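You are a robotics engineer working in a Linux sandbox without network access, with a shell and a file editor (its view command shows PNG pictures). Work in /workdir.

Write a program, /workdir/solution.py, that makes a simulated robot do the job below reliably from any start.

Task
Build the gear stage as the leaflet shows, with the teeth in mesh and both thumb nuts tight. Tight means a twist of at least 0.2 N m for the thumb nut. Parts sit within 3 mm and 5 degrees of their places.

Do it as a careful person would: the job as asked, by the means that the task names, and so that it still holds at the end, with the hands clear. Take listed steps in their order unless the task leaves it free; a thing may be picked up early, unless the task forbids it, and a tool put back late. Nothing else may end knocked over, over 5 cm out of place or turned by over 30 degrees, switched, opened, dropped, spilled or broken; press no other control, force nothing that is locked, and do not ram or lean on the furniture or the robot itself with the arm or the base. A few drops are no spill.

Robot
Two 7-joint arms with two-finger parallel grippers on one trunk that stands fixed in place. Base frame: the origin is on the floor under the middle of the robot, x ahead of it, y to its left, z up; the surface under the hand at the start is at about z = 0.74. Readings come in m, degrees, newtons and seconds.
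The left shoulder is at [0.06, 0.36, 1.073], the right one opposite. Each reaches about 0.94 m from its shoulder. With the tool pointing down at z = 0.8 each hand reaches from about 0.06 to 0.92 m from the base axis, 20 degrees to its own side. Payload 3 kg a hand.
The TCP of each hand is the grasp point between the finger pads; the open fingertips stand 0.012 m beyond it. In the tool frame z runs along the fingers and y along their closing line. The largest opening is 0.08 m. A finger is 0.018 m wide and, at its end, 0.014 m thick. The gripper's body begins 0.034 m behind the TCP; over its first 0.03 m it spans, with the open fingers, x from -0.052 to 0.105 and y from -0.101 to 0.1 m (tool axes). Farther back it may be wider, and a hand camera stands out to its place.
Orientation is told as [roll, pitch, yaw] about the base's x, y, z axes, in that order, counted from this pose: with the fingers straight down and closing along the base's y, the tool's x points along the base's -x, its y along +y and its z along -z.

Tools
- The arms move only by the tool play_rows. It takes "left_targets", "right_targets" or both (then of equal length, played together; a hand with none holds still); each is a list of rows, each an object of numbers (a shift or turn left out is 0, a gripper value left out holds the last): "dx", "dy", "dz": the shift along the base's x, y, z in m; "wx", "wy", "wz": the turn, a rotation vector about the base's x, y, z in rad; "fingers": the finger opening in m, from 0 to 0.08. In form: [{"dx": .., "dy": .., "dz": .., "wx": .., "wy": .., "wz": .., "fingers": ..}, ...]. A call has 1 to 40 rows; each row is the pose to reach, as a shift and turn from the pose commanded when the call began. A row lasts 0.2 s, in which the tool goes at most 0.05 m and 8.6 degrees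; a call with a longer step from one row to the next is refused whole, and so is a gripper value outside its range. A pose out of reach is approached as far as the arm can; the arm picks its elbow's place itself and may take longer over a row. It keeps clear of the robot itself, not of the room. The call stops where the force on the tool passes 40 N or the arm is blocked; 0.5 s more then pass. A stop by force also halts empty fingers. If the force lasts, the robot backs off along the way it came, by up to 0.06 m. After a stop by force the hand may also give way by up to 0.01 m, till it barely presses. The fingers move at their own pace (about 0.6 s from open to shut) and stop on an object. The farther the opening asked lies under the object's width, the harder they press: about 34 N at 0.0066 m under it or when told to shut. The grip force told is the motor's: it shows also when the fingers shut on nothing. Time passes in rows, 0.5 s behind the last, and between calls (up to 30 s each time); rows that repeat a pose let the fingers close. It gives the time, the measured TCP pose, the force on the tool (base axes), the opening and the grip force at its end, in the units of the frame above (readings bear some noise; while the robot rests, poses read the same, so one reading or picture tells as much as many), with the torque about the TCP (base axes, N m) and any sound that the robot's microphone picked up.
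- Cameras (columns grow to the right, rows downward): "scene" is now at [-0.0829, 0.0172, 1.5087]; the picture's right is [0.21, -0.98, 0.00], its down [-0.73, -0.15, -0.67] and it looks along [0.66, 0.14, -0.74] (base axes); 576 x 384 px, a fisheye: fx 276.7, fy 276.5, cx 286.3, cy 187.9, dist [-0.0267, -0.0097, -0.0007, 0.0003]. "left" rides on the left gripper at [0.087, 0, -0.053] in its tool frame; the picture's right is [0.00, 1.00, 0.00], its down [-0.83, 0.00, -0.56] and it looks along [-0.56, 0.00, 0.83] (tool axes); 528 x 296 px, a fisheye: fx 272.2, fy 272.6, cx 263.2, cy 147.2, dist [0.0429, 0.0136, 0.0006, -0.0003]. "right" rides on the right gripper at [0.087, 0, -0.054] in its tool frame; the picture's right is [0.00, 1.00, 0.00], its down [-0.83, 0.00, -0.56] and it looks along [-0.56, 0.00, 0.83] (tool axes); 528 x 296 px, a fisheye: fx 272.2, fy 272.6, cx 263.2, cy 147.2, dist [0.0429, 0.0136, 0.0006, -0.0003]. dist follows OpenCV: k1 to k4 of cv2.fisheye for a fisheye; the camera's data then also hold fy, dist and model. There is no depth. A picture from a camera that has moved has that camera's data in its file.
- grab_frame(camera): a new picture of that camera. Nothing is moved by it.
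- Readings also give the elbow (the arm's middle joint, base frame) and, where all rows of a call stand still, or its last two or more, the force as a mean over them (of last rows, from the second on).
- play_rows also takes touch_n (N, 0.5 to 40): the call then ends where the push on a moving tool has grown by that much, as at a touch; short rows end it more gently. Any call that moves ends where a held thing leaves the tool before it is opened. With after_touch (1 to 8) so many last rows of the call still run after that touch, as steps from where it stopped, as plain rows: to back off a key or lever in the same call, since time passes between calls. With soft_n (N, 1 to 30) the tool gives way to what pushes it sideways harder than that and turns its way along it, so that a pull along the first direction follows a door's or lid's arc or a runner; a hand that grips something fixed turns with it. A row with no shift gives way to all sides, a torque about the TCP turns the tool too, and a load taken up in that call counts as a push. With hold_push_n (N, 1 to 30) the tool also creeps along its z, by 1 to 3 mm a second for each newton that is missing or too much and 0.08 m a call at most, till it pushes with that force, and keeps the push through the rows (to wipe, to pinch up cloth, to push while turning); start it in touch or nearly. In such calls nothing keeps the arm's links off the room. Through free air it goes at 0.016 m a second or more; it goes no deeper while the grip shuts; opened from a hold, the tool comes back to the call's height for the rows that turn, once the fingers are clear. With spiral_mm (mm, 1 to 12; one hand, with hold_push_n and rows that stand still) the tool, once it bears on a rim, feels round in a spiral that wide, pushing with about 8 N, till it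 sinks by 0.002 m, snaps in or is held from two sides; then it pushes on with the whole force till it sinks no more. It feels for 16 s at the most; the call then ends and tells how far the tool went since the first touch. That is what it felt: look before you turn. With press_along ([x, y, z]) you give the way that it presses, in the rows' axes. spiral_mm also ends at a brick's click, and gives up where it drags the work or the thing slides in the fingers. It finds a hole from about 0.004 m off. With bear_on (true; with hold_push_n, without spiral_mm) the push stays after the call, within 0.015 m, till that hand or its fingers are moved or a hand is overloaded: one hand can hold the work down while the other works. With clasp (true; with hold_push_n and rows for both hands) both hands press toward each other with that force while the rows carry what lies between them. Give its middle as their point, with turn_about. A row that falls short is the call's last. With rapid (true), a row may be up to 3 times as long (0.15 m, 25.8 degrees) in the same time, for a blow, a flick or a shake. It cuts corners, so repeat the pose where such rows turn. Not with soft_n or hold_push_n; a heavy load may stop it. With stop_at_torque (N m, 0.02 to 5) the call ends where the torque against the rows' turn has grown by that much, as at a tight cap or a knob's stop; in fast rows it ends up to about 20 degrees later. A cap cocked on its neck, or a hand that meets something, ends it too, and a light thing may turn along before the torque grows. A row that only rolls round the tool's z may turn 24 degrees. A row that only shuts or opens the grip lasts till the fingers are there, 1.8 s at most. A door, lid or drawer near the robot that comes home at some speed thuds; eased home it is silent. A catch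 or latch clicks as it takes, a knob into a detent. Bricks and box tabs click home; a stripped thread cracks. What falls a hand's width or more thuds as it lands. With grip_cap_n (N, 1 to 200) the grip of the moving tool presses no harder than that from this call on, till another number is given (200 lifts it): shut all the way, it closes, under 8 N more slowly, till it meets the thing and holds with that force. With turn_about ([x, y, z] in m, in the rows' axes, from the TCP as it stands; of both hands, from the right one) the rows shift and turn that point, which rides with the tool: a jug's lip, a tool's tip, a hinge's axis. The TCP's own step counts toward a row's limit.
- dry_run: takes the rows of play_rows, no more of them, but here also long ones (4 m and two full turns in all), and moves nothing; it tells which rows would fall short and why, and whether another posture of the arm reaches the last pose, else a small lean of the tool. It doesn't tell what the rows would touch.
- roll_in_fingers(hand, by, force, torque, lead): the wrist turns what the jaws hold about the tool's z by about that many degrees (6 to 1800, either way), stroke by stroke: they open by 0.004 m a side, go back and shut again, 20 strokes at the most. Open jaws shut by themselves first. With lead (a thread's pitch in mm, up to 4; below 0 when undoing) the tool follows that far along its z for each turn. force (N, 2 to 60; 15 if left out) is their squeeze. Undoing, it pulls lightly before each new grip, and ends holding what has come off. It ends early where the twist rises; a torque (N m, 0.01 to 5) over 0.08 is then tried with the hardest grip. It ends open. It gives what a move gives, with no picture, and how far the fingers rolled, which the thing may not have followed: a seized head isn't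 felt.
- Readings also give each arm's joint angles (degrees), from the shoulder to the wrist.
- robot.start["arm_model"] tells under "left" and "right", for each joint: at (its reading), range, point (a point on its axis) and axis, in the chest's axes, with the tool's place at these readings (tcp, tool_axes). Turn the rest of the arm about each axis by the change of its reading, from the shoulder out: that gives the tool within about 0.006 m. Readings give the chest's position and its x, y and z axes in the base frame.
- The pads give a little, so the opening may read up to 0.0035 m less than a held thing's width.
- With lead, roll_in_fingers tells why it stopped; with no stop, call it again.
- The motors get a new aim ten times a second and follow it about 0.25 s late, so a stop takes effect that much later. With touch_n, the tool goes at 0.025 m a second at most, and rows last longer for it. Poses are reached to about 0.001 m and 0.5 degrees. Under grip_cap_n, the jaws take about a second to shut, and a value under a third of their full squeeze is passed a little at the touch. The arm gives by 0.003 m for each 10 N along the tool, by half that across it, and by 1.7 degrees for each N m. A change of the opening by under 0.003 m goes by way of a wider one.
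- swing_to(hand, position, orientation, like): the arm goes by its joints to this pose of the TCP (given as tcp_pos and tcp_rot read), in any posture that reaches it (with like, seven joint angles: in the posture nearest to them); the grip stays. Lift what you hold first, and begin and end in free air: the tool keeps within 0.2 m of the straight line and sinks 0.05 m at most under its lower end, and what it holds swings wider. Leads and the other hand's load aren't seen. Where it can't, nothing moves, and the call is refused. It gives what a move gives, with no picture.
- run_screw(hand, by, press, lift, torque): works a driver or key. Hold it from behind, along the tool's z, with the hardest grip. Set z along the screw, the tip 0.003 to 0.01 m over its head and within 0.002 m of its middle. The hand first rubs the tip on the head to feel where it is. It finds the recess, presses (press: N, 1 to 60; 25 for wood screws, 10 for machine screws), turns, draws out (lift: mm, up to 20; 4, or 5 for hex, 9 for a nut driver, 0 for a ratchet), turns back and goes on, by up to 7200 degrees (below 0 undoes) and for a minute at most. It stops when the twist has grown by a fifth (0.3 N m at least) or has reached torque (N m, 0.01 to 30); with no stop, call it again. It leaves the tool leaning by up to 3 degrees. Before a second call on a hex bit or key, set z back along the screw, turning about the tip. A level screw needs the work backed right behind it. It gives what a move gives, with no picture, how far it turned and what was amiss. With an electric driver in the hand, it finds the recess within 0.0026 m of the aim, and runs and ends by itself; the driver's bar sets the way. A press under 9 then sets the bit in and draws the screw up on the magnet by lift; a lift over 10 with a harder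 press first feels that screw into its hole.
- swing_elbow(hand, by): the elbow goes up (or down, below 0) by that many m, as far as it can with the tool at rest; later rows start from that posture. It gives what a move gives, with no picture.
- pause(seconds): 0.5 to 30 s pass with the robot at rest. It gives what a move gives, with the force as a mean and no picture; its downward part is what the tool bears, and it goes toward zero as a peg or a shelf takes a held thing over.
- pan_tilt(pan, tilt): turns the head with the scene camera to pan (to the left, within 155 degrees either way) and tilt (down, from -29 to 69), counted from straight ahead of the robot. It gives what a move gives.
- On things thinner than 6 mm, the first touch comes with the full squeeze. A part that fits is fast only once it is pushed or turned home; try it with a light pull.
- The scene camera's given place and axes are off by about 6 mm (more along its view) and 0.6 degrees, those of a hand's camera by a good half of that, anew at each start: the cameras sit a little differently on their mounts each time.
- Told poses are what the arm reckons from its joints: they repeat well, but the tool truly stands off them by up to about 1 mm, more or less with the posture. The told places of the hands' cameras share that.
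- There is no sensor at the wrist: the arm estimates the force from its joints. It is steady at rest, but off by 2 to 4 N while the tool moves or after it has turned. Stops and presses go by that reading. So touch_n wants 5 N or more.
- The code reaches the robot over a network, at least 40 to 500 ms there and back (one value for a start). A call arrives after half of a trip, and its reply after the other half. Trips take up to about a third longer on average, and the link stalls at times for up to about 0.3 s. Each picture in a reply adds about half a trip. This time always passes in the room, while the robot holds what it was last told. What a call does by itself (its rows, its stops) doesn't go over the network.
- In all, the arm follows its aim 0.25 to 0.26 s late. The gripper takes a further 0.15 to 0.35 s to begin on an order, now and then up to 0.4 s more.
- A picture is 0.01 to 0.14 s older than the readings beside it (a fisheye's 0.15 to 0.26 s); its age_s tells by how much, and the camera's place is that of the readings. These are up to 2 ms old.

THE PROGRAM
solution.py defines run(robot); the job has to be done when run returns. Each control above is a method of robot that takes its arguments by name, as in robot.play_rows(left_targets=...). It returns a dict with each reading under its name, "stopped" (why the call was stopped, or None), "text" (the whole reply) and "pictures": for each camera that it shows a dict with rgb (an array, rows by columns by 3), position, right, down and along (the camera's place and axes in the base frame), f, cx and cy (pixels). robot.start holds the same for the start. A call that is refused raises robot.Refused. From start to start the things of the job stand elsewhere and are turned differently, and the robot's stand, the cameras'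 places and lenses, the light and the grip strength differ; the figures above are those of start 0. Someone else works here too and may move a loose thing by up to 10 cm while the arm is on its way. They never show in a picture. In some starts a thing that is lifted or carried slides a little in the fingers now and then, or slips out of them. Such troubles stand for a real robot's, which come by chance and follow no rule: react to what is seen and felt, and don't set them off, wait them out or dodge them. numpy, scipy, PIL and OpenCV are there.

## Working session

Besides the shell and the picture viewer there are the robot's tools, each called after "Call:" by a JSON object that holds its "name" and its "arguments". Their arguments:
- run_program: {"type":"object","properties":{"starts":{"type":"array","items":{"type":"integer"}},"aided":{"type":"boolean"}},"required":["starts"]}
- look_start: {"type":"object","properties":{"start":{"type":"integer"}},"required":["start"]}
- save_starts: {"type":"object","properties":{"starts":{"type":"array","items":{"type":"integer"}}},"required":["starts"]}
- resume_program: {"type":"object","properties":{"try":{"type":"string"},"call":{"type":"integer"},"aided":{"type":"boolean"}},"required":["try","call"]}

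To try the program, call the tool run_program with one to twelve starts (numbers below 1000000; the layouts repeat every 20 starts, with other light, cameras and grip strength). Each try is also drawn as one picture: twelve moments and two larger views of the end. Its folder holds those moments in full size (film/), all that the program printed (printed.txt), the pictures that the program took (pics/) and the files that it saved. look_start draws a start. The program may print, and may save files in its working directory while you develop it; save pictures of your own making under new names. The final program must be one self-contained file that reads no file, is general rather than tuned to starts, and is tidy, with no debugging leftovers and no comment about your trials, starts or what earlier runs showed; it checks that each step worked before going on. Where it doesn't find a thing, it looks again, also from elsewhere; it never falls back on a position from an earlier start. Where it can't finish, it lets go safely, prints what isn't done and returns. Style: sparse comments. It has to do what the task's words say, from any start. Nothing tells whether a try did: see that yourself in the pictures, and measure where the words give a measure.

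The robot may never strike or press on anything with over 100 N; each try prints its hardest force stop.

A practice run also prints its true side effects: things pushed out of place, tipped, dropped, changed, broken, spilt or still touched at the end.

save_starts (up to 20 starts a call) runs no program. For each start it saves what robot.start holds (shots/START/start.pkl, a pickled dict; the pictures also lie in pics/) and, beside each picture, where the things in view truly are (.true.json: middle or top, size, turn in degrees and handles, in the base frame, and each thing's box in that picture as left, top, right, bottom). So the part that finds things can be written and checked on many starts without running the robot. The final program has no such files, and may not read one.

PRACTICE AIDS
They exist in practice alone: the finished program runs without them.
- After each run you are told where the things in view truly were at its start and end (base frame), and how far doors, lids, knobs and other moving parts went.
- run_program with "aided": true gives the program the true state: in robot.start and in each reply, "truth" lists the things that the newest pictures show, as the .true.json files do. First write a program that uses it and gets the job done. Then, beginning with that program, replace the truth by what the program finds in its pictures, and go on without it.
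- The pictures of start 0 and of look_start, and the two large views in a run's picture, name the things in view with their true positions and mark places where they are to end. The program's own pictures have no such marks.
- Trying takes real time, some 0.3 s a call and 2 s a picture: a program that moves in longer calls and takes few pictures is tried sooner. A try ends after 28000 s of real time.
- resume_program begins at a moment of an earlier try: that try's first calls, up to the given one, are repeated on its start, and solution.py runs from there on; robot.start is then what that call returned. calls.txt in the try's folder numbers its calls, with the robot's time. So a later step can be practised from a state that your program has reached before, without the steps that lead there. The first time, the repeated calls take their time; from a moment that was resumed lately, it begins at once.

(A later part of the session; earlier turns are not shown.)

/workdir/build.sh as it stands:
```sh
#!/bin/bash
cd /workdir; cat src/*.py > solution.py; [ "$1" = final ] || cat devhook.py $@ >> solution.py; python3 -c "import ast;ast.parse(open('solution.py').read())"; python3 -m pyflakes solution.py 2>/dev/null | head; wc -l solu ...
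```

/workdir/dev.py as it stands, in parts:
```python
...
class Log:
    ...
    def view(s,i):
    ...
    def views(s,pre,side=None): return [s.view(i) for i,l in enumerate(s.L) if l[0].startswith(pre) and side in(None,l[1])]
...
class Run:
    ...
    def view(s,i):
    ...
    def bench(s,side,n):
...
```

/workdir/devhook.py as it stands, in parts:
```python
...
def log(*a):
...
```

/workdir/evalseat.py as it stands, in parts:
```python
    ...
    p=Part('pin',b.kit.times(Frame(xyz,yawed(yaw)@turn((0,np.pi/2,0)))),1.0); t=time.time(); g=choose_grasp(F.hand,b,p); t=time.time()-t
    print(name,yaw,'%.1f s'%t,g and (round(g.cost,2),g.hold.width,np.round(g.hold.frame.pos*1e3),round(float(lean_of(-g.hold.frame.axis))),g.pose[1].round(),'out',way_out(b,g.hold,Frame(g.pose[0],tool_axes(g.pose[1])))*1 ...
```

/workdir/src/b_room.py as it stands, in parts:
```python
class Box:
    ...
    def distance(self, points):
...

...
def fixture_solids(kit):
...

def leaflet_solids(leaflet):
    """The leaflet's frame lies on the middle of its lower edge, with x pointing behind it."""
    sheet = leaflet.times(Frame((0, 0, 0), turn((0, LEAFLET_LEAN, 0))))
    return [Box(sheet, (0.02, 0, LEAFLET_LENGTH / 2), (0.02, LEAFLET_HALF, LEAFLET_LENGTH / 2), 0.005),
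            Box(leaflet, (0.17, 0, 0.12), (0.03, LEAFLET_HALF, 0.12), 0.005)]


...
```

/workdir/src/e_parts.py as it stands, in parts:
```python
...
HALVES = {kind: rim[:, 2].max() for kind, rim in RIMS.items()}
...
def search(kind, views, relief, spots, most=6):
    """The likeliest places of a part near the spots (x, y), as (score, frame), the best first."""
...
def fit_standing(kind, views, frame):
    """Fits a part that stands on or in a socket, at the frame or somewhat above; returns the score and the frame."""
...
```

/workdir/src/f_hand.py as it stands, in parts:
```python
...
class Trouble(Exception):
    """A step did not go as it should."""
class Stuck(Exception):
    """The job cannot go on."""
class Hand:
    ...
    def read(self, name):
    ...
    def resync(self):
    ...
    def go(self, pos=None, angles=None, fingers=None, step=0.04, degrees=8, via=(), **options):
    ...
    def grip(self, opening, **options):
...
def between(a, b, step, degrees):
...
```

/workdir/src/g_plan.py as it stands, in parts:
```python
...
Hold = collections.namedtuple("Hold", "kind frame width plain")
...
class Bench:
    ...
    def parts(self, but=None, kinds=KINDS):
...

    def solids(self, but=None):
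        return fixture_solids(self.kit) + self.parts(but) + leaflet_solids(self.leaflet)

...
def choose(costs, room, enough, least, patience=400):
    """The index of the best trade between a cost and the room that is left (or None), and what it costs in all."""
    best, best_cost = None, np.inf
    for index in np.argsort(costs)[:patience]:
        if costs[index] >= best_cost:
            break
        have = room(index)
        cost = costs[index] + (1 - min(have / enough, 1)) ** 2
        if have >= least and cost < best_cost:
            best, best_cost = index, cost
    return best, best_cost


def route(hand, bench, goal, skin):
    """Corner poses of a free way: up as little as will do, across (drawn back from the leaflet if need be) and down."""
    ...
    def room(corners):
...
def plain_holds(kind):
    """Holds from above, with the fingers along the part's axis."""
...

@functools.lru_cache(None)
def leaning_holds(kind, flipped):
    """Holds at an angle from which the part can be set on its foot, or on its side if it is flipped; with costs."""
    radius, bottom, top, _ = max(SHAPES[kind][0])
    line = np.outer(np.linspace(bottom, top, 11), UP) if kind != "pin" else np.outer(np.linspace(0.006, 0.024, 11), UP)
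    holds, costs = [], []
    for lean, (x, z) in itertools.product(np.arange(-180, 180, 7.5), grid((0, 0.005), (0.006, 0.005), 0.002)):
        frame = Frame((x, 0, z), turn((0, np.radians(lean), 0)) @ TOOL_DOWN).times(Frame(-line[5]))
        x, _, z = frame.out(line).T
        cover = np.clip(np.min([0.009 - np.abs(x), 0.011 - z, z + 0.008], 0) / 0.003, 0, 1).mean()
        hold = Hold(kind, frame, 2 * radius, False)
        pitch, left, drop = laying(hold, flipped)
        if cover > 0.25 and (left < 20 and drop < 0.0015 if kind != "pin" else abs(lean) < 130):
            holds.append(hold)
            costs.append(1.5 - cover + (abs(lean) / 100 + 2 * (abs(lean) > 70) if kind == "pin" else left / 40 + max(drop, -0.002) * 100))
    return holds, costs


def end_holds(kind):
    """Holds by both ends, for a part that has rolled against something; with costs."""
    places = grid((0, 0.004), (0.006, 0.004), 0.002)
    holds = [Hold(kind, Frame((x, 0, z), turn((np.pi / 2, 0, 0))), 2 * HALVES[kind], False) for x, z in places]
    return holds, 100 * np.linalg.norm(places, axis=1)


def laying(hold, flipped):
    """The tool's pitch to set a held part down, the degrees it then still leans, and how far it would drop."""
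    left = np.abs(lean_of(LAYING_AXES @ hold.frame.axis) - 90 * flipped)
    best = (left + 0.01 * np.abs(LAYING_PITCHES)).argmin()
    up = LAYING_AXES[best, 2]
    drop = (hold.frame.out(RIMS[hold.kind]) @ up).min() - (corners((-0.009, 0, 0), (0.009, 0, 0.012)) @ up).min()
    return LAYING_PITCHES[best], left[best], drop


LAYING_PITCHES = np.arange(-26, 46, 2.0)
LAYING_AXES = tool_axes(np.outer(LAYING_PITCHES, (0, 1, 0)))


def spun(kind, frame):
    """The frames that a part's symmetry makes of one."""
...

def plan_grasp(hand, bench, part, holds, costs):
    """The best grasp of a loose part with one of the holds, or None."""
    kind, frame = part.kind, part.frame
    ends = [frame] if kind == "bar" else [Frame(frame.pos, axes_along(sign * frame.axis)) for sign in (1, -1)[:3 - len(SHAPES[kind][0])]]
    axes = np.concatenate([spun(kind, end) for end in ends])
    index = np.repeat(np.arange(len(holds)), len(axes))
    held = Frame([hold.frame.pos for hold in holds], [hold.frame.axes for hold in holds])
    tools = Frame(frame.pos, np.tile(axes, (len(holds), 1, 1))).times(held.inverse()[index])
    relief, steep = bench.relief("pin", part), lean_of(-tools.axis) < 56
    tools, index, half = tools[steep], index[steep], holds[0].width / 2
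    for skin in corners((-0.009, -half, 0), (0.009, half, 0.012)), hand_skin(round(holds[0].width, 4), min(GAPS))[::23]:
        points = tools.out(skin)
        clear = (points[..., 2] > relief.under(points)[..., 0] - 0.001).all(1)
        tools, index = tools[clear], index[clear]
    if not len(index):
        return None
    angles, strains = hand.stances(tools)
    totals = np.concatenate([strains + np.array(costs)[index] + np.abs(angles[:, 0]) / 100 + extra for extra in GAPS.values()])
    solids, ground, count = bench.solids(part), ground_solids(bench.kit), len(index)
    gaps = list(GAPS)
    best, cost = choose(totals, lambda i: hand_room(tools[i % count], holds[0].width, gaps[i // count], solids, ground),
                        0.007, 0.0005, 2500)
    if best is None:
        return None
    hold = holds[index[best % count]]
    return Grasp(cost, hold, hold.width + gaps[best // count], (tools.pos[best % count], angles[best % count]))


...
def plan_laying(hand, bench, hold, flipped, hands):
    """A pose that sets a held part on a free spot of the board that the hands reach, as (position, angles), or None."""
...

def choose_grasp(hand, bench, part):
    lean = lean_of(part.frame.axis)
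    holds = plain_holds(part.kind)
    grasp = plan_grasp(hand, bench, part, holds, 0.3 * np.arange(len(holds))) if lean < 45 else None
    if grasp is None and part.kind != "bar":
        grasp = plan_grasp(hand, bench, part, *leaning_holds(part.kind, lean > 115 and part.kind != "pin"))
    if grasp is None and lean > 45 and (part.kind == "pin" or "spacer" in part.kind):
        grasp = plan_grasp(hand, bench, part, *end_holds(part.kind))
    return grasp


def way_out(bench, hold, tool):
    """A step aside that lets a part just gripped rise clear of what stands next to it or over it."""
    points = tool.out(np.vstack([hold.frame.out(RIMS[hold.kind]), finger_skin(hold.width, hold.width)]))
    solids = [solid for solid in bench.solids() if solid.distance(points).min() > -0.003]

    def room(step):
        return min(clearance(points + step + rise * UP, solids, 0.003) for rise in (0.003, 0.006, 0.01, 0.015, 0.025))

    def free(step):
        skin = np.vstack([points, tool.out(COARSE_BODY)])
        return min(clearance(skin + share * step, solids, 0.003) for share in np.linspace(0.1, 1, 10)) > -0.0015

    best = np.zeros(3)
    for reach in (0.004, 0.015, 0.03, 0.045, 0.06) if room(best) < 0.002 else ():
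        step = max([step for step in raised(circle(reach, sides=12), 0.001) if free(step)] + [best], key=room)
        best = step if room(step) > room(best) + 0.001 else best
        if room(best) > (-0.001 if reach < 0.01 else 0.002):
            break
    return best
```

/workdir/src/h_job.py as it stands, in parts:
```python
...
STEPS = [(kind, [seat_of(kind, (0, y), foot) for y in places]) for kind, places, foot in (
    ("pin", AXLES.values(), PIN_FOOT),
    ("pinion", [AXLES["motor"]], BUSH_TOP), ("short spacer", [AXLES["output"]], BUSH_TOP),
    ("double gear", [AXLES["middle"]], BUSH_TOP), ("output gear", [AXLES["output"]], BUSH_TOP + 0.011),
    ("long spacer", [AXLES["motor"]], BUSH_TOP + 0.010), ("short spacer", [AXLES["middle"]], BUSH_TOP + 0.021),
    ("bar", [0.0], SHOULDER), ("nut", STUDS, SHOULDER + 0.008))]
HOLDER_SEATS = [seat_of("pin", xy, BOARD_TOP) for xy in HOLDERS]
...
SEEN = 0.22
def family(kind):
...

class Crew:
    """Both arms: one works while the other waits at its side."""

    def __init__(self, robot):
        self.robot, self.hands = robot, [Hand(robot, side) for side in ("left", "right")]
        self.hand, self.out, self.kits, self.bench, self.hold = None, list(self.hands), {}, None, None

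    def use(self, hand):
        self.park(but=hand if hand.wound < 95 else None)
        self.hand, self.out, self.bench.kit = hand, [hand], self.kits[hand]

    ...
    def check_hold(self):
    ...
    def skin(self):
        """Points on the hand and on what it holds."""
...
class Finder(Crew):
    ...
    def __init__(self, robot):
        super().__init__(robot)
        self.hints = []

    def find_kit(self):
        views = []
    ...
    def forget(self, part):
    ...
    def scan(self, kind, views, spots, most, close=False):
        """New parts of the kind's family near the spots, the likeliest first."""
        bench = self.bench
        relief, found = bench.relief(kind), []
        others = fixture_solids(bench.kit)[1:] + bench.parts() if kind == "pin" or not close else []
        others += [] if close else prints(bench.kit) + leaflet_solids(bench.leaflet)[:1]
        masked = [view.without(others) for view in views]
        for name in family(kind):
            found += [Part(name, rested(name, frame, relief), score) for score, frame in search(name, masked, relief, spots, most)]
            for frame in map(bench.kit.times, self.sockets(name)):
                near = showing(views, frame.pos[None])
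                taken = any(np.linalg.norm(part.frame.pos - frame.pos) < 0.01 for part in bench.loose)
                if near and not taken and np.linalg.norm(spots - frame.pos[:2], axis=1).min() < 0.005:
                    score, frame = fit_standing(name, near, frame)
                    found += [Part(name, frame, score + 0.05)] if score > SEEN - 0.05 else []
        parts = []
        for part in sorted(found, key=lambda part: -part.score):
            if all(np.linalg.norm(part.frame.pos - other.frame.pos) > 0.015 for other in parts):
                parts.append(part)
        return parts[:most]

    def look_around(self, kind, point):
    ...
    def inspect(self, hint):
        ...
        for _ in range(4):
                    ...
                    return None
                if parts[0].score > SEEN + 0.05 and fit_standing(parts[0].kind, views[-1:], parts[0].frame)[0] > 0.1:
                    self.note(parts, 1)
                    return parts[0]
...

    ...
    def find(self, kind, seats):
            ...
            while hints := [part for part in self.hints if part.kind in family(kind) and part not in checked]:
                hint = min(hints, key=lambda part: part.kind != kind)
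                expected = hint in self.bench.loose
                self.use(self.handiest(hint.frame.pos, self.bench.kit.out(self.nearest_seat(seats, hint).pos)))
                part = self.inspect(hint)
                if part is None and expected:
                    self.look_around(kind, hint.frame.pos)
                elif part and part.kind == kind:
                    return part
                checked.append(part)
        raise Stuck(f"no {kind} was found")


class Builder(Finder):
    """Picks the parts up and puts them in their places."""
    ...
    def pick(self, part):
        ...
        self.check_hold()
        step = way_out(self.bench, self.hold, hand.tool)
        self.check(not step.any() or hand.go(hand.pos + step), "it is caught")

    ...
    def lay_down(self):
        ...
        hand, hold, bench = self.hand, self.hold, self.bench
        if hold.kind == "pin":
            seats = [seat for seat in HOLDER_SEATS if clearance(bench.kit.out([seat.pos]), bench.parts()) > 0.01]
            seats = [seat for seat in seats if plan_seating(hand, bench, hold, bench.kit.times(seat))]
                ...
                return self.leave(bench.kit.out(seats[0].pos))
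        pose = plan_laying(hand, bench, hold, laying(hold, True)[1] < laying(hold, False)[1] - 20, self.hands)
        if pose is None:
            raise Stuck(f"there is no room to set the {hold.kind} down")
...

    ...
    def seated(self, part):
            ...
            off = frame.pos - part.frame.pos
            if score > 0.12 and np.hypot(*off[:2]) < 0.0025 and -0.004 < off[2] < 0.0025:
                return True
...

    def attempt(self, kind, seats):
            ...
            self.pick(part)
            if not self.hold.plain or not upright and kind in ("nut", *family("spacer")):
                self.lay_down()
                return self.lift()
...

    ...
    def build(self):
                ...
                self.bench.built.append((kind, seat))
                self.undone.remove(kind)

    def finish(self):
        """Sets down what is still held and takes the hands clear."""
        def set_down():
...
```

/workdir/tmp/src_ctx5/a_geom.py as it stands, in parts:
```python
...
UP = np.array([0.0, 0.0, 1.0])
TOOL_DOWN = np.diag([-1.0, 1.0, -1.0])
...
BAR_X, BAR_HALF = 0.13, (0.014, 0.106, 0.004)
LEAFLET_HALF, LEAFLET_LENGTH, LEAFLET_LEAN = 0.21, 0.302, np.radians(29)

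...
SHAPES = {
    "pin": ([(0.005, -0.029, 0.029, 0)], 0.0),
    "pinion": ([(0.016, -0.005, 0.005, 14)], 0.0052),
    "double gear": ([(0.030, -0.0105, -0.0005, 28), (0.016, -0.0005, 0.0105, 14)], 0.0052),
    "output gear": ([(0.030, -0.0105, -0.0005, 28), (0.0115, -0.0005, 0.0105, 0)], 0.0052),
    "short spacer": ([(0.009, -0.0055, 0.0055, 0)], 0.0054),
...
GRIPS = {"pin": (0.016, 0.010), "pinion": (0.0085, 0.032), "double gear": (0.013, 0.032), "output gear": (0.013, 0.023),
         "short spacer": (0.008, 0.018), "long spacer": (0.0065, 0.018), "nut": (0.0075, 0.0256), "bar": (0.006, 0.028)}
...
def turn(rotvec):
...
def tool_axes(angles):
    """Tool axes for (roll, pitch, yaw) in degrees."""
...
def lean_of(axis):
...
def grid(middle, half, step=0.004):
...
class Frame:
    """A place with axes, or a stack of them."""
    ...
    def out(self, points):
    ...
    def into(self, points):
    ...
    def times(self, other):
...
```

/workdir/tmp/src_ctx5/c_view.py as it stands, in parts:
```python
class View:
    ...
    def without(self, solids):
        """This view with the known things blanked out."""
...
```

```bash
cd /workdir && python3 - <<'E'
def sub(f, a, b, n=1):
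    s = open(f).read(); assert s.count(a) >= 1, (f, a); open(f, 'w').write(s.replace(a, b, n))
def cut(f, a, b, new):
    s = open(f).read(); i, j = s.index(a), (s.index(b, s.index(a)) if b else len(s)); open(f, 'w').write(s[:i] + new + s[j:])
cut('src/g_plan.py', '@functools.lru_cache(None)\ndef leaning_holds', 'def laying(', '''@functools.lru_cache(None)
def leaning_holds(kind, flipped):
    """Holds at an angle from which the part can be set on its foot, or on its side if it is flipped; with costs."""
    radius, bottom, top, _ = max(SHAPES[kind][0])
    line = np.outer(np.linspace(bottom, top, 11), UP)
    holds, costs = [], []
    for lean, (x, z) in itertools.product(np.arange(-180, 180, 7.5), grid((0, 0.005), (0.006, 0.005), 0.002)):
        frame = Frame((x, 0, z), turn((0, np.radians(lean), 0)) @ TOOL_DOWN).times(Frame(-line[5]))
        x, _, z = frame.out(line).T
        cover = np.clip(np.min([0.009 - np.abs(x), 0.011 - z, z + 0.008], 0) / 0.003, 0, 1).mean()
        hold = Hold(kind, frame, 2 * radius, False)
        _, left, drop = laying(hold, flipped)
        if cover > 0.25 and left < 20 and drop < 0.0015:
            holds.append(hold)
            costs.append(1.5 - cover + left / 40 + max(drop, -0.002) * 100)
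    return holds, costs


def pin_holds():
    """Holds across a lying pin, as deep in the pads as the ground allows; with costs."""
    holds, costs = [], []
    for lean, depth, along in itertools.product((-67.5, 45, 52.5, -90, -75, 75, 90), (0.0042, 0.007), (0.015, 0.021, 0.0)):
        axes = turn((0, np.radians(lean), 0)) @ TOOL_DOWN
        down = axes[:, 0] * np.sign(axes[2, 0])
        pos = down * (np.abs(down) @ (0.009, 0, 0.012) - depth) - along * axes[:, 2]
        holds.append(Hold("pin", Frame(pos, axes), GRIPS["pin"][1], False))
        # Only a hold near one end and at a slant lets the pin be stood in its bushing.
        costs.append(abs(lean) / 100 + 2 * (abs(lean) > 70 or not along) + 50 * (abs(along - 0.015) - depth))
    return holds, costs


def end_holds(kind):
    """Holds by both ends, for a part that has rolled against something; with costs."""
    places = grid((0, 0.005), (0.007, 0.005), 0.001)
    holds = [Hold(kind, Frame((x, 0, z), turn((np.pi / 2, 0, 0))), 2 * HALVES[kind], False) for x, z in places]
    return holds, 150 * np.linalg.norm(places, axis=1)


''')
cut('src/g_plan.py', 'def choose_grasp', 'def way_out', '''def choose_grasp(hand, bench, part):
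    """A plain grasp if there is one, else one that lets the part be righted, else one that at least gets it out."""
    kind, lean, grasp = part.kind, lean_of(part.frame.axis), None
    if lean < 45:
        holds = plain_holds(kind)
        grasp = plan_grasp(hand, bench, part, holds, 0.3 * np.arange(len(holds)))
    if grasp is None and kind != "bar":
        grasp = plan_grasp(hand, bench, part, *(pin_holds() if kind == "pin" else leaning_holds(kind, lean > 115)))
    if grasp is None and lean > 45 and (kind == "pin" or "spacer" in kind):
        grasp = plan_grasp(hand, bench, part, *end_holds(kind), margin=-0.003)
    return grasp


''')
sub('src/g_plan.py', 'def plan_grasp(hand, bench, part, holds, costs):', 'def plan_grasp(hand, bench, part, holds, costs, margin=LEAFLET_MARGIN):')
sub('src/g_plan.py', 'solids, ground, count = bench.solids(part), ground', 'solids, ground, count = bench.solids(part, margin), ground')
sub('src/g_plan.py', '''    def solids(self, but=None):
        return fixture_solids(self.kit) + self.parts(but) + leaflet_solids(self.leaflet)''', '''    def solids(self, but=None, margin=LEAFLET_MARGIN):
        return fixture_solids(self.kit) + self.parts(but) + leaflet_solids(self.leaflet, margin)''')
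sub('src/b_room.py', 'def leaflet_solids(leaflet):', 'def leaflet_solids(leaflet, margin=LEAFLET_MARGIN):')
sub('src/b_room.py', 'LEAFLET_LENGTH / 2), 0.005),', 'LEAFLET_LENGTH / 2), margin),')
sub('src/b_room.py', '0.12), 0.005)]', '0.12), margin)]')
sub('src/a_geom.py', 'LEAFLET_HALF, LEAFLET_LENGTH, LEAFLET_LEAN = 0.21, 0.302, np.radians(29)', 'LEAFLET_HALF, LEAFLET_LENGTH, LEAFLET_LEAN, LEAFLET_MARGIN = 0.21, 0.302, np.radians(29), 0.005')
sub('src/g_plan.py', '''    solids = [solid for solid in bench.solids() if solid.distance(points).min() > -0.003]''', '''    solids = [solid for solid in bench.solids(margin=-0.003) if solid.distance(points).min() > -0.003]''')
# job logic
sub('src/h_job.py', '''        if hold.kind == "pin":
            seats = [seat for seat in HOLDER_SEATS''', '''        if hold.kind == "pin" and hold.plain:
            seats = [seat for seat in HOLDER_SEATS''')
sub('src/h_job.py', '''        pose = plan_laying(hand, bench, hold, laying(hold, True)[1] < laying(hold, False)[1] - 20, self.hands)
''', '''        on_side, on_foot = (laying(hold, flipped)[1] for flipped in (True, False))
        pose = plan_laying(hand, bench, hold, on_side < (30 if hold.kind == "pin" else on_foot - 20), self.hands)
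''')
sub('src/h_job.py', '''            if not self.hold.plain or not upright and kind in ("nut", *family("spacer")):
''', '''            if not fit_to_insert(self.hold, upright):
''')
sub('src/h_job.py', '''

class Crew:''', '''

def fit_to_insert(hold, upright):
    """Whether a part can go to its place as it is held, or must first be set down."""
    if hold.kind == "pin":
        return lean_of(-hold.frame.axis) < 70 and hold.frame.pos @ hold.frame.axis < -0.005
    return hold.plain and (upright or hold.kind not in ("nut", *family("spacer")))


def least_score(kind):
    """What a part in a socket must score to count as seen; an empty socket is more like some parts than others."""
    return 0.25 if kind in ("pin", "bar", "nut") else 0.12


class Crew:''')
sub('src/h_job.py', 'if score > SEEN - 0.05 else []', 'if score > least_score(name) + 0.04 else []')
sub('src/h_job.py', 'if score > 0.12 and np.hypot', 'if score > least_score(part.kind) and np.hypot')
sub('src/h_job.py', '''                if parts[0].score > SEEN + 0.05 and fit_standing(parts[0].kind, views[-1:], parts[0].frame)[0] > 0.1:
''', '''                if parts[0].score > SEEN + 0.05 and (hint.kind == "pin" or fit_standing(parts[0].kind, views[-1:], parts[0].frame)[0] > 0.1):
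''')
E
sed -i 's/^for d in (.016_start42.,.016_start40.,.016_start41.):/for d in ("016_start41",):/; s/,plan_seating(F.hand,b,g.hold,b.kit.times(STEPS\[0\]\[1\]\[0\])) is not None/,fit_to_insert(g.hold,False)/' evalseat.py; python3 evalseat.py | sed 's/np.float64//g; s/array//g'
```

```text
41 left -68+++(68) -60+++(60) -52+++(53) -45+++(45) -38+++(38) 38+++(-37) 45+++(-45) 52+++(-53) 60+++(-60) 68---(None)
41 right -68+++(68) -60+++(60) -52+++(53) -45+++(45) -38+++(38) 38+++(-38) 45+++(-45) 52+++(-53) 60+++(-60) 68---(None)
free 0 0.0 s ((0.28), 0.01, ([ 3.,  0., 18.]), 45, ([-0., 45.,  0.]), 'out', ([0., 0., 0.]), np.True_)
free 45 0.0 s ((0.36), 0.01, ([ 3.,  0., 18.]), 45, ([-0., 45., 45.]), 'out', ([0., 0., 0.]), np.True_)
free 90 0.0 s ((0.59), 0.01, ([-10.,  -0.,  15.]), 68, ([ -0., -22., -90.]), 'out', ([0., 0., 0.]), np.True_)
free 135 0.0 s ((0.65), 0.01, ([-10.,  -0.,  15.]), 68, ([  0., -22., -45.]), 'out', ([0., 0., 0.]), np.True_)
wall 90 0.8 s ((1.97), (0.058), ([7., 0., 8.]), 90, ([-0.,  0.,  0.]), 'out', ([4.14, 0.  , 1.  ]), np.False_)
wall end 0 0.0 s None
between 90 0.1 s ((0.82), 0.01, ([-10.,  -0.,  15.]), 68, ([ -0., -22., -90.]), 'out', ([0., 0., 0.]), np.True_)
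between 0 0.0 s ((0.65), 0.01, ([ 5.,  0., 18.]), 53, ([-0., 37.,  0.]), 'out', ([0., 0., 0.]), np.True_)
under bar 0 0.0 s ((0.63), 0.01, ([ 5.,  0., 18.]), 53, ([  -0.,   38., -180.]), 'out', ([0., 0., 0.]), np.True_)
under bar 40 0.8 s ((1.54), (0.058), ([-5.,  0.,  8.]), 90, ([  0.,   0., -50.]), 'out', ([-26.9 ,  15.53,   1.  ]), np.False_)
plate 90 2.1 s None
board edge 90 0.0 s ((1.44), (0.058), ([-5.,  0.,  8.]), 90, ([-0.,  0.,  0.]), 'out', ([0., 0., 0.]), np.False_)
leaflet 93.00218473226326 2.1 s ((2.13), (0.058), ([ 0.,  0., 10.]), 90, ([  0., -15.,   3.]), 'out', ([0., 0., 0.]), np.False_)
```

```bash
cd /workdir && python3 - <<'E'
def sub(f, a, b, n=1):
    s = open(f).read(); assert s.count(a) >= 1, (f, a); open(f, 'w').write(s.replace(a, b, n))
def cut(f, a, b, new):
    s = open(f).read(); i, j = s.index(a), (s.index(b, s.index(a)) if b else len(s)); open(f, 'w').write(s[:i] + new + s[j:])
cut('src/g_plan.py', 'def pin_holds', 'def end_holds', '''def pin_holds(leans, places):
    """Holds across a lying pin, so far from its middle and as deep in the pads as the ground allows; with costs."""
    holds, costs = [], []
    for lean, depth, along in itertools.product(leans, (0.0042, 0.007), places):
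        axes = turn((0, np.radians(lean), 0)) @ TOOL_DOWN
        down = axes[:, 0] * np.sign(axes[2, 0])
        pos = down * (np.abs(down) @ (0.009, 0, 0.012) - depth) - along * axes[:, 2]
        holds.append(Hold("pin", Frame(pos, axes), GRIPS["pin"][1], False))
        costs.append(abs(lean - leans[0]) / 400 + 30 * (abs(along - places[0]) - depth))
    return holds, costs


''')
cut('src/g_plan.py', 'def choose_grasp', 'def way_out', '''def ranked_holds(kind, lean):
    """Sets of holds, the best first: plain ones, those that let the part be righted, those that at least get it out."""
    if lean < 45:
        yield plain_holds(kind), 0.3 * np.arange(6)
    if kind == "pin":
        yield pin_holds((45, 52.5, -67.5), (0.015, 0.012, 0.018, 0.021))
        yield pin_holds((90, -90, 75, -75), np.arange(0, 0.025, 0.001))
    elif kind != "bar":
        yield leaning_holds(kind, lean > 115)
    if lean > 45 and (kind == "pin" or "spacer" in kind):
        yield *end_holds(kind), -0.003


def choose_grasp(hand, bench, part):
    """The best grasp of a part, if possible one with which it comes out freely; or None."""
    first = None
    for holds in ranked_holds(part.kind, lean_of(part.frame.axis)):
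        grasp = plan_grasp(hand, bench, part, *holds)
        if grasp and way_out(bench, grasp.hold, Frame(grasp.pose[0], tool_axes(grasp.pose[1])))[1] > -0.002:
            return grasp
        first = first or grasp
    return first


''')
sub('src/g_plan.py', '''    """A step aside that lets a part just gripped rise clear of what stands next to it or over it."""''', '''    """A step aside that lets a part just gripped rise clear of what stands by it or over it, and the room it then has."""''')
sub('src/g_plan.py', '''            break
    return best
''', '''            break
    return best, room(best)
''') if False else None
s=open('src/g_plan.py').read(); assert s.endswith('    return best\n'); open('src/g_plan.py','w').write(s[:-1]+', room(best)\n')
sub('src/h_job.py', 'step = way_out(self.bench, self.hold, hand.tool)', 'step, _ = way_out(self.bench, self.hold, hand.tool)')
sub('src/h_job.py', 'hand.go(hand.pos + step), "it is caught")', 'hand.go(hand.pos + step, step=0.005), "it is caught")')
# hints
sub('src/h_job.py', '''        self.hints = []

''', '''        self.hints, self.refuted = [], []

''')
sub('src/h_job.py', '''search(name, masked, relief, spots, most)]''', '''search(name, masked, relief, spots, tries)]''')
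sub('src/h_job.py', '''        masked = [view.without(others) for view in views]
''', '''        masked = [view.without(others) for view in views]
        refuted = [part.frame.pos for part in self.refuted if part.kind in family(kind) and not close]
        tries = most + min(len(refuted), 6)
''')
sub('src/h_job.py', '''        parts = []
        for part in sorted(found, key=lambda part: -part.score):
''', '''        parts = []
        found = [part._replace(score=part.score * 0.6 ** sum(np.linalg.norm(pos - part.frame.pos) < 0.02 for pos in refuted)) for part in found]
        for part in sorted(found, key=lambda part: -part.score):
''')
sub('src/h_job.py', '''                hint = min(hints, key=lambda part: part.kind != kind)
                expected = hint in self.bench.loose
''', '''                hint = min(hints, key=lambda part: (part.kind != kind, part not in self.bench.loose))
                expected = hint in self.bench.loose and (heading is None or hint.score > 0.3)
''')
sub('src/h_job.py', '''                if part is None and expected:
                    self.look_around(kind, hint.frame.pos)
                elif part and part.kind == kind:
                    return part
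                checked.append(part)
''', '''                if part is None:
                    self.refuted.append(hint)
                    if expected:
                        self.look_around(kind, hint.frame.pos)
                elif part.kind == kind:
                    return part
                checked.append(part)
''')
sub('src/h_job.py', '''                self.undone.remove(kind)
''', '''                self.undone.remove(kind)
            for part in [part for part in self.hints if not set(family(part.kind)) & set(self.undone)]:
                self.forget(part)
''')
E
python3 evalseat.py | sed 's/np.float64//g; s/array//g' 2>&1 | tail -3; sed -i 's/tool_axes(g.pose\[1\])))\*1e3/tool_axes(g.pose[1])))[0]*1e3/' evalseat.py;  python3 evalseat.py | sed 's/np.float64//g; s/array//g'
```

```text
41 left -68+++(68) -60+++(60) -52+++(53) -45+++(45) -38+++(38) 38+++(-37) 45+++(-45) 52+++(-53) 60+++(-60) 68---(None)
41 right -68+++(68) -60+++(60) -52+++(53) -45+++(45) -38+++(38) 38+++(-38) 45+++(-45) 52+++(-53) 60+++(-60) 68---(None)
41 left -68+++(68) -60+++(60) -52+++(53) -45+++(45) -38+++(38) 38+++(-37) 45+++(-45) 52+++(-53) 60+++(-60) 68---(None)
41 right -68+++(68) -60+++(60) -52+++(53) -45+++(45) -38+++(38) 38+++(-38) 45+++(-45) 52+++(-53) 60+++(-60) 68---(None)
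free 0 0.0 s ((-0.09), 0.01, ([ 3.,  0., 18.]), 45, ([-0., 45.,  0.]), 'out', ([0., 0., 0.]), np.True_)
free 45 0.0 s ((-0.01), 0.01, ([ 3.,  0., 18.]), 45, ([-0., 45., 45.]), 'out', ([0., 0., 0.]), np.True_)
free 90 0.0 s ((0.28), 0.01, ([-10.,  -0.,  15.]), 68, ([ -0., -22., -90.]), 'out', ([0., 0., 0.]), np.True_)
free 135 0.1 s ((0.34), 0.01, ([-10.,  -0.,  15.]), 68, ([  0., -22., -45.]), 'out', ([0., 0., 0.]), np.True_)
wall 90 1.1 s ((1.97), (0.058), ([7., 0., 8.]), 90, ([-0.,  0.,  0.]), 'out', ([4.14, 0.  , 1.  ]), np.False_)
wall end 0 0.0 s None
between 90 0.1 s ((0.51), 0.01, ([-10.,  -0.,  15.]), 68, ([ -0., -22., -90.]), 'out', ([0., 0., 0.]), np.True_)
between 0 0.1 s ((0.14), 0.01, ([ 3.,  0., 16.]), 53, ([-0., 37.,  0.]), 'out', ([0., 0., 0.]), np.True_)
under bar 0 3.4 s ((0.48), 0.01, ([11.,  0.,  8.]), 90, ([   0.,    0., -180.]), 'out', ([-31.06,   0.  ,   1.  ]), np.False_)
under bar 40 3.7 s ((1.54), (0.058), ([-5.,  0.,  8.]), 90, ([  0.,   0., -50.]), 'out', ([-26.9 ,  15.53,   1.  ]), np.False_)
plate 90 0.6 s ((1.25), 0.01, ([-1., -0.,  8.]), 90, ([  0.,   0., -90.]), 'out', ([0., 0., 0.]), np.False_)
board edge 90 0.1 s ((1.44), (0.058), ([-5.,  0.,  8.]), 90, ([-0.,  0.,  0.]), 'out', ([0., 0., 0.]), np.False_)
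leaflet 93.00218473226326 3.0 s ((2.13), (0.058), ([ 0.,  0., 10.]), 90, ([  0., -15.,   3.]), 'out', ([0., 0., 0.]), np.False_)Traceback (most recent call last):
  File "/workdir/evalseat.py", line 17, in <module>
    print(name,yaw,'%.1f s'%t,g and (round(g.cost,2),g.hold.width,np.round(g.hold.frame.pos*1e3),round(float(lean_of(-g.hold.frame.axis))),g.pose[1].round(),'out',way_out(b,g.hold,Frame(g.pose[0],tool_axes(g.pose[1])))*1e3,fit_to_insert(g.hold,False)))
                                                                                                                                                                   ~~~~~~~~~~~~~~~~~~~~~~~~~~~~~~~~~~~~~~~~~~~~~~~~~~~~~~~^~~~
TypeError: can't multiply sequence by non-int of type 'float'
```

```bash
cd /workdir && cat > drops.py <<'E'

RNG, BUILDER = np.random.default_rng(), []
_init = Builder.__init__
def init(s, robot): _init(s, robot); BUILDER.append(s)
Builder.__init__ = init
_travel = Crew.travel
def travel(s, pos, angles, fingers=None):
    hold, hand = s.hold, s.hand
    if not (hold and hold.plain and DROP.get(hold.kind, 0) > 0 and RNG.random() < CHANCE): return _travel(s, pos, angles, fingers)
    DROP[hold.kind] -= 1
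    corners = route(hand, s.bench, (np.array(pos, float), np.array(angles, float)), s.skin())
    hand.go(*corners[0], step=0.02); s.check_hold()
    poses = [corners[0]] + [p for a, b in zip(corners, corners[1:]) for p in between(a, b, 0.03, 8)] + [corners[-1]] * 3
    k = RNG.integers(0, min(len(poses) - 2, 18)); start, rows = tool_axes(hand.angles), []
    for i, (p, a) in enumerate(poses[:k + 3]):
        spin = Rotation.from_matrix(tool_axes(a) @ start.T).as_rotvec()
        rows.append(dict(zip(("dx", "dy", "dz", "wx", "wy", "wz"), map(float, (*(p - hand.pos), *spin))), fingers=hold.width + 0.012 if i >= k else 0.0))
    hand.reply = s.robot.play_rows(**{hand.side + '_targets': rows}); hand.resync(); hand.grip(0.0)
    log('DROP', hold.kind, 'at kit', s.bench.kit.into(poses[min(k + 1, len(poses) - 1)][0])); print('(drop %s)' % hold.kind)
    s.check_hold()
    raise Trouble('still held')
Crew.travel = travel
E
cat > d_pins.py <<'E'
DROP, CHANCE = {'pin': 3}, 0.7
del STEPS[1:-2]
_build_install = Builder.install
def install(s, kind, seats):
    if kind != 'pin': raise Stuck('pins done')
    return _build_install(s, kind, seats)
Builder.install = install
E
./build.sh drops.py d_pins.py
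```

```text
1802 solution.py
```

Call:
{"name": "run_program", "arguments": {"starts": [43,49,52,57], "aided": true}}

```text
start 43: the program ran to its end; ended at 271 s after 134 calls; force stops 0; side effects: none; picture: runs/020_start43/film.png
truly, at the start (base frame, m): axle pin middle [0.59, 0.04, 0.778], turned -90.0 degrees; axle pin middle [0.59, 0.09, 0.778], turned -90.0 degrees; axle pin middle [0.59, 0.14, 0.778], turned -90.0 degrees; brass pinion middle [0.538, -0.07, 0.754], turned 70.0 degrees; double gear middle [0.555, 0.214, 0.755], turned 137.0 degrees; output gear middle [0.575, -0.314, 0.759], turned 100.0 degrees; short spacer middle [0.635, -0.319, 0.754], turned -40.0 degrees; short spacer middle [0.397, -0.405, 0.754], turned 159.0 degrees; long spacer middle [0.366, -0.088, 0.76], turned -170.0 degrees; bridge bar middle [0.585, -0.13, 0.765], turned -90.0 degrees; thumb nut middle [0.332, -0.22, 0.748], turned 153.0 degrees; thumb nut middle [0.655, -0.119, 0.75], turned 172.0 degrees; gear plate middle [0.455, -0.13, 0.79], turned -90.0 degrees; gear kit board middle [0.505, -0.13, 0.754], turned -90.0 degrees
truly, at the end (base frame, m): axle pin middle [0.455, -0.088, 0.792], turned -90.0 degrees; axle pin middle [0.455, -0.13, 0.792], turned -120.0 degrees; axle pin middle [0.455, -0.173, 0.792], turned 82.0 degrees; brass pinion middle [0.538, -0.07, 0.754], turned 70.0 degrees; double gear middle [0.555, 0.214, 0.755], turned 137.0 degrees; output gear middle [0.575, -0.314, 0.759], turned 100.0 degrees; short spacer middle [0.635, -0.319, 0.754], turned -40.0 degrees; short spacer middle [0.397, -0.405, 0.754], turned 159.0 degrees; long spacer middle [0.366, -0.088, 0.76], turned -170.0 degrees; bridge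 bar middle [0.585, -0.13, 0.765], turned -90.0 degrees; thumb nut middle [0.332, -0.22, 0.748], turned 153.0 degrees; thumb nut middle [0.655, -0.119, 0.75], turned 172.0 degrees
(drop pin)
pin: the pin is not in the fingers
(drop pin)
pin: the pin is not in the fingers
Stopped: pins done. Not in place: bar, nut, nut.
t 271 calls 134 pics 41 cpu 41 mem 528

start 49: the program ran to its end; ended at 569 s after 287 calls; force stops 0; side effects: none; picture: runs/020_start49/film.png
truly, at the start (base frame, m): axle pin middle [0.54, 0.19, 0.778], turned -90.0 degrees; axle pin middle [0.54, 0.24, 0.778], turned -90.0 degrees; axle pin middle [0.54, 0.29, 0.778], turned -90.0 degrees; brass pinion middle [0.29, 0.152, 0.745], turned -64.0 degrees; double gear middle [0.685, 0.266, 0.75], turned 10.0 degrees; output gear middle [0.361, -0.229, 0.759], turned 69.0 degrees; short spacer middle [0.569, -0.257, 0.754], turned -14.0 degrees; short spacer middle [0.494, -0.297, 0.754], turned -117.0 degrees; long spacer middle [0.275, -0.124, 0.751], turned -93.0 degrees; bridge bar middle [0.535, 0.02, 0.765], turned -90.0 degrees; thumb nut middle [0.333, -0.042, 0.757], turned 151.0 degrees; thumb nut middle [0.494, -0.345, 0.748], turned -167.0 degrees; gear kit board middle [0.455, 0.02, 0.754], turned -90.0 degrees; gear plate middle [0.405, 0.02, 0.79], turned -90.0 degrees; gear stage leaflet middle [0.775, -0.021, 0.873], turned -99.0 degrees
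truly, at the end (base frame, m): axle pin middle [0.405, 0.02, 0.792], turned -44.0 degrees; axle pin middle [0.536, -0.017, 0.754], turned -59.0 degrees; brass pinion middle [0.29, 0.152, 0.745], turned -64.0 degrees; double gear middle [0.685, 0.266, 0.75], turned 10.0 degrees; output gear middle [0.361, -0.229, 0.759], turned 69.0 degrees; short spacer middle [0.569, -0.257, 0.754], turned -14.0 degrees; short spacer middle [0.494, -0.297, 0.754], turned -117.0 degrees; long spacer middle [0.275, -0.124, 0.751], turned -93.0 degrees; bridge bar middle [0.535, 0.02, 0.765], turned -90.0 degrees; thumb nut middle [0.333, -0.042, 0.757], turned 151.0 degrees; thumb nut middle [0.494, -0.345, 0.748], turned -167.0 degrees
(drop pin)
pin: the pin is not in the fingers
(drop pin)
pin: the pin is not in the fingers
Stopped: no pin was found. Not in place: pin, bar, nut, nut.
t 569 calls 287 pics 112 cpu 74 mem 516

start 52: the program ran to its end; ended at 291 s after 165 calls; force stops 0; side effects: none; picture: runs/020_start52/film.png
truly, at the start (base frame, m): axle pin middle [0.54, 0.19, 0.778], turned -90.0 degrees; axle pin middle [0.54, 0.24, 0.778], turned -90.0 degrees; axle pin middle [0.54, 0.29, 0.778], turned -90.0 degrees; brass pinion middle [0.325, -0.041, 0.754], turned -9.0 degrees; double gear middle [0.375, 0.227, 0.759], turned 148.0 degrees; output gear middle [0.527, -0.298, 0.759], turned -17.0 degrees; short spacer middle [0.406, -0.354, 0.745], turned 38.0 degrees; short spacer middle [0.275, -0.221, 0.745], turned 168.0 degrees; long spacer middle [0.505, 0.209, 0.76], turned 15.0 degrees; bridge bar middle [0.535, 0.02, 0.765], turned -90.0 degrees; thumb nut middle [0.304, -0.118, 0.75], turned 53.0 degrees; thumb nut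 middle [0.532, -0.173, 0.757], turned -156.0 degrees; gear kit board middle [0.455, 0.02, 0.754], turned -90.0 degrees; gear plate middle [0.405, 0.02, 0.79], turned -90.0 degrees; gear stage leaflet middle [0.772, -0.032, 0.873], turned -84.0 degrees
truly, at the end (base frame, m): axle pin middle [0.405, 0.062, 0.792], turned -90.0 degrees; axle pin middle [0.405, 0.02, 0.792], turned -93.0 degrees; axle pin middle [0.405, -0.022, 0.792], turned -90.0 degrees; brass pinion middle [0.325, -0.041, 0.754], turned -9.0 degrees; double gear middle [0.375, 0.227, 0.759], turned 148.0 degrees; output gear middle [0.527, -0.298, 0.759], turned -17.0 degrees; short spacer middle [0.406, -0.354, 0.745], turned 38.0 degrees; short spacer middle [0.275, -0.221, 0.745], turned 168.0 degrees; long spacer middle [0.505, 0.209, 0.76], turned 15.0 degrees; bridge bar middle [0.535, 0.02, 0.765], turned -90.0 degrees; thumb nut middle [0.304, -0.118, 0.75], turned 53.0 degrees; thumb nut middle [0.532, -0.173, 0.757], turned -156.0 degrees
(drop pin)
pin: the pin is not in the fingers
(drop pin)
pin: the pin is not in the fingers
pin: the pin is not in the fingers
Stopped: pins done. Not in place: bar, nut, nut.
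t 291 calls 165 pics 54 cpu 36 mem 509

start 57: the program ran to its end; ended at 560 s after 239 calls; force stops 0; side effects: none; picture: runs/020_start57/film.png
truly, at the start (base frame, m): axle pin middle [0.59, 0.19, 0.778], turned -90.0 degrees; axle pin middle [0.59, 0.24, 0.778], turned -90.0 degrees; axle pin middle [0.59, 0.29, 0.778], turned -90.0 degrees; brass pinion middle [0.573, 0.387, 0.745], turned 37.0 degrees; double gear middle [0.506, 0.276, 0.759], turned 60.0 degrees; output gear middle [0.615, -0.288, 0.759], turned 85.0 degrees; short spacer middle [0.326, -0.125, 0.745], turned -105.0 degrees; short spacer middle [0.631, 0.148, 0.754], turned -85.0 degrees; long spacer middle [0.659, 0.312, 0.751], turned -147.0 degrees; bridge bar middle [0.585, 0.02, 0.765], turned -90.0 degrees; thumb nut middle [0.466, -0.191, 0.757], turned -36.0 degrees; thumb nut middle [0.539, -0.06, 0.757], turned -65.0 degrees; gear plate middle [0.455, 0.02, 0.79], turned -90.0 degrees; gear kit board middle [0.505, 0.02, 0.754], turned -90.0 degrees; gear stage leaflet middle [0.819, -0.068, 0.873], turned -103.0 degrees
truly, at the end (base frame, m): axle pin middle [0.455, 0.062, 0.792], turned -90.0 degrees; axle pin middle [0.455, 0.02, 0.792], turned 54.0 degrees; axle pin middle [0.455, -0.023, 0.792], turned -45.0 degrees; double gear middle [0.506, 0.276, 0.759], turned 60.0 degrees; output gear middle [0.615, -0.288, 0.759], turned 85.0 degrees; short spacer middle [0.326, -0.125, 0.745], turned -105.0 degrees; short spacer middle [0.631, 0.148, 0.754], turned -85.0 degrees; long spacer middle [0.659, 0.312, 0.751], turned -147.0 degrees; bridge bar middle [0.585, 0.02, 0.765], turned -90.0 degrees; thumb nut middle [0.466, -0.191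, 0.757], turned -36.0 degrees; thumb nut middle [0.539, -0.06, 0.757], turned -65.0 degrees
(drop pin)
pin: the pin is not in the fingers
pin: the pin is not in the fingers
pin: the pin is not in the fingers
(drop pin)
pin: the pin is not in the fingers
pin: the pin is not in the fingers
Stopped: pins done. Not in place: bar, nut, nut.
t 560 calls 239 pics 71 cpu 86 mem 523
```

```bash
cd /workdir; cat > brief.sh <<'E'
#!/bin/bash
# brief.sh run [from-pattern]: the log without plain moves
grep -v "^   #[0-9]* pic" runs/$1/log.txt | grep -v "^TURN_NUT" | awk '/^   #/{ if ($0 ~ /left the tool|stopped|reach|spiral|touch:|felt/) print; next } {print}' | sed 's/np.float64//g; s/ cpu [0-9.]*//; s/  */ /g' | cut -c1-${2:-190}
E
chmod +x brief.sh; ./brief.sh 020_start57 | awk '/DROP/{c++} c>=1' | grep -v "^KIT" | head -90
```

```text
DROP pin at kit [0.0302 0.049 0.1036]
TROUBLE pin the pin is not in the fingers
FIT_STANDING pin 2 0.1125 [-0.3572 -0.5884 7.5144] err [ 0.4 -42.8 7.5] tilt 0
FIT_STANDING pin 2 0.0549 [ 0.247 -0.4701 0.5111] err [-27.9 -74.7 24.5] tilt 90
SCAN pin 
 pin 0.43 [0.4824 0.0535 0.7662] lean 90 err [-1.6 1.5 -1.8] tilt 90 
 pin 0.16 [ 0.4624 -0.0394 0.7788] lean 60 err [-21.6 -91.4 10.8] tilt 90
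ATTEMPT pin t 143.9
SCAN pin 
 pin 0.48 [0.485 0.0507 0.7662] lean 90 err [ 1. -1.3 -1.8] tilt 90
CHOOSE_GRASP left pin 2.1241 False [0.004 0. 0.009] 0.072 [0.489 0.05 0.7752] [ -0. 0. -10.0872]
 #83 t181 l [0.4894, 0.05, 0.8593] [0.1, 0.0, -10.1] 0.0 [-0.4, 0.1, -1.2] q3 43.5 stopped in row 5 (left hand): the held thing left the tool; the commanded pose is now the measured one
TROUBLE pin the pin is not in the fingers
FIT_STANDING pin 2 0.1076 [ 0.0128 -0.2931 3.4566] err [ 0.7 -42.5 3.5] tilt 0
FIT_STANDING pin 2 0.0763 [ 0.4476 -0.5598 4.6944] err [ 1.3 -84.8 4.7] tilt 0
SCAN pin 
 pin 0.34 [0.4885 0.0644 0.7662] lean 90 err [ 0.5 1.4 -1.8] tilt 90 
 pin 0.16 [ 0.4634 -0.0364 0.7823] lean 53 err [ 8.4 -98.4 -9.7] tilt 0
ATTEMPT pin t 191.2
SCAN pin 
 pin 0.36 [0.487 0.0629 0.7662] lean 90 err [-1. -0.1 -1.8] tilt 90
CHOOSE_GRASP left pin 2.0253 False [0.005 0. 0.009] 0.072 [0.4919 0.0619 0.7752] [ 0. 0. -10.8081]
 #101 t228 l {'touch_n': 6} [0.4303, 0.1982, 0.7614] [0.1, 0.2, -15.1] 0.0571 [0.4, 2.3, 1.3] q3 23.0 stopped in row 7 (left hand): the force on the tool changed by as much as was asked; the
AGAIN pin
ATTEMPT pin t 231.4
SCAN pin 
 pin 0.48 [0.4218 0.2004 0.7542] lean 90 err [-2.2 0.4 0.2] tilt 90
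CHOOSE_GRASP left pin 0.1934 False [-0.0099 -0. 0.0153] 0.024 [0.4272 0.2144 0.7646] [ 0. -22.5 -111.0529]
 #113 t257 l [0.4376, 0.0987, 0.8776] [0.0, 30.3, -142.8] 0.0 [2.0, -1.3, -1.2] q3 59.6 heard: thud | stopped in row 12 (left hand): the held thing left the tool; the commanded pose is now t
TROUBLE pin the pin is not in the fingers
FIT_STANDING pin 2 0.012 [ 0.3511 -0.0746 8.5658] err [ 1.1 -42.3 8.6] tilt 0
FIT_STANDING pin 2 0.0572 [ 0.7554 -0.8634 9.3405] err [ 1.6 -85.1 9.3] tilt 0
SCAN pin 
 pin 0.49 [0.459 0.1492 0.7602] lean 76 err [ 1. 1.2 -1.8] tilt 73 
 pin 0.22 [0.4145 0.0966 0.7662] lean 90 err [-40.5 34.6 -25.8] tilt 0
ATTEMPT pin t 266.0
SCAN pin 
 pin 0.46 [0.4576 0.1475 0.764 ] lean 67 err [-0.4 -0.5 2. ] tilt 73
CHOOSE_GRASP left pin -0.1421 False [-0. 0. 0.005] 0.024 [0.4577 0.1494 0.7686] [ -0. -22.7867 -91.4653]
 #130 t295 l {'touch_n': 6} [0.4261, 0.2002, 0.7614] [0.1, -0.3, -89.8] 0.0092 [0.7, 0.3, -0.5] q3 142.7 stopped in row 7 (left hand): the force on the tool changed by as much as was asked; 
AGAIN pin
ATTEMPT pin t 299.0
SCAN pin 
 pin 0.57 [0.4275 0.2014 0.7542] lean 90 err [ 1.5 -0.6 0.2] tilt 90
CHOOSE_GRASP left pin 0.285 False [-0.0099 -0. 0.0153] 0.024 [0.4274 0.2164 0.7646] [ -0. -22.5 -89.9399]
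FIT_HELD pin 0.3165 [ 1.398 0. -0.1166] tip 0.2 err [0.3 0.5 2.4] tilt 180
 #146 t331 l {'touch_n': 8} [0.4459, 0.0176, 0.8074] [0.2, 67.5, -164.5] 0.0085 [0.3, -2.2, -1.4] q3 123.0 stopped in row 9 (left hand): the force on the tool changed by as much as was asked
FIT_STANDING pin 1 0.3852 [-0.0146 0.1029 -0.6478] err [ 0.7 -0.1 -0.6] tilt 180
DONE pin
ATTEMPT pin t 334.6
SCAN pin 
 pin 0.23 [0.4184 0.0899 0.79 ] lean 0 err [-36.6 27.9 -2. ] tilt 0
SCAN pin 
 pin 0.13 [0.4158 0.1148 0.765 ] lean 84 err [-39.2 52.8 -27. ] tilt 0
SCAN pin 
 pin 0.14 [0.4195 0.0969 0.7662] lean 90 err [-35.5 34.9 -25.8] tilt 0
FIT_STANDING pin 2 0.087 [ 0.5868 -0.6368 2.4522] err [ 1.4 -42.9 2.5] tilt 180
SCAN pin 
 pin 0.18 [0.4417 0.1255 0.78 ] lean 58 err [-13.3 63.5 -12. ] tilt 0 
 pin 0.12 [0.4605 0.0929 0.7772] lean 64 err [ 5.5 30.9 -14.8] tilt 0
FIT_STANDING pin 2 0.5267 [ 0.5969 -0.0539 -0.6151] err [ 0.7 -0. -0.6] tilt 0
SCAN pin 
 pin 0.58 [0.5907 0.29 0.7774] lean 0 err [ 0.7 -0. -0.6] tilt 0
CHOOSE_GRASP left pin 0.0019 True [0. 0. 0.016] 0.024 [0.5907 0.29 0.7934] [ 0. 0. -90.]
DROP pin at kit [ 0.0113 -0.016 0.138 ]
TROUBLE pin the pin is not in the fingers
FIT_STANDING pin 2 0.0573 [ 0.0678 -0.1373 9.8029] err [ 0.9 -42.4 9.8] tilt 180
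SCAN pin 
 pin 0.21 [ 0.4148 -0.0583 0.7662] lean 90 err [-40.2 -78.3 -25.8] tilt 180 
 pin 0.14 [0.444 0.0696 0.775 ] lean 73 err [-11. 7.6 -17. ] tilt 0
ATTEMPT pin t 413.4
SCAN pin 
 pin 0.23 [ 0.4148 -0.06 0.7662] lean 90 err [-40.2 -80. -25.8] tilt 180
SCAN pin 
 pin 0.18 [ 0.4168 -0.0639 0.7662] lean 90 err [-38.2 -83.9 -25.8] tilt 180
SCAN pin 
 pin 0.12 [ 0.4199 -0.0584 0.7662] lean 90 err [-35.1 -78.4 -25.8] tilt 180
SCAN pin 
 pin 0.15 [0.4324 0.0762 0.7662] lean 90 err [-22.6 14.2 -25.8] tilt 0
SCAN pin 
 pin 0.16 [0.4312 0.0753 0.7662] lean 90 err [-23.8 13.3 -25.8] tilt 0
SCAN pin 
 pin 0.12 [0.4608 0.0754 0.7786] lean 71 err [ 5.8 13.4 -13.4] tilt 0
SCAN pin 
 pin 0.12 [0.4608 0.1169 0.7765] lean 66 err [ 5.8 54.9 -15.5] tilt 0
SCAN pin 
 pin 0.11 [0.4435 0.1252 0.7679] lean 74 err [-11.5 63.2 -24.1] tilt 0
SCAN pin 
 pin 0.28 [0.4371 0.1233 0.7849] lean 42 err [-17.9 61.3 -7.1] tilt 0
CHOOSE_GRASP left pin 0.2889 False [0.001 0. 0.016] 0.024 [0.4389 0.1285 0.7999] [-19.7204 -6.55 -28.1331]
```

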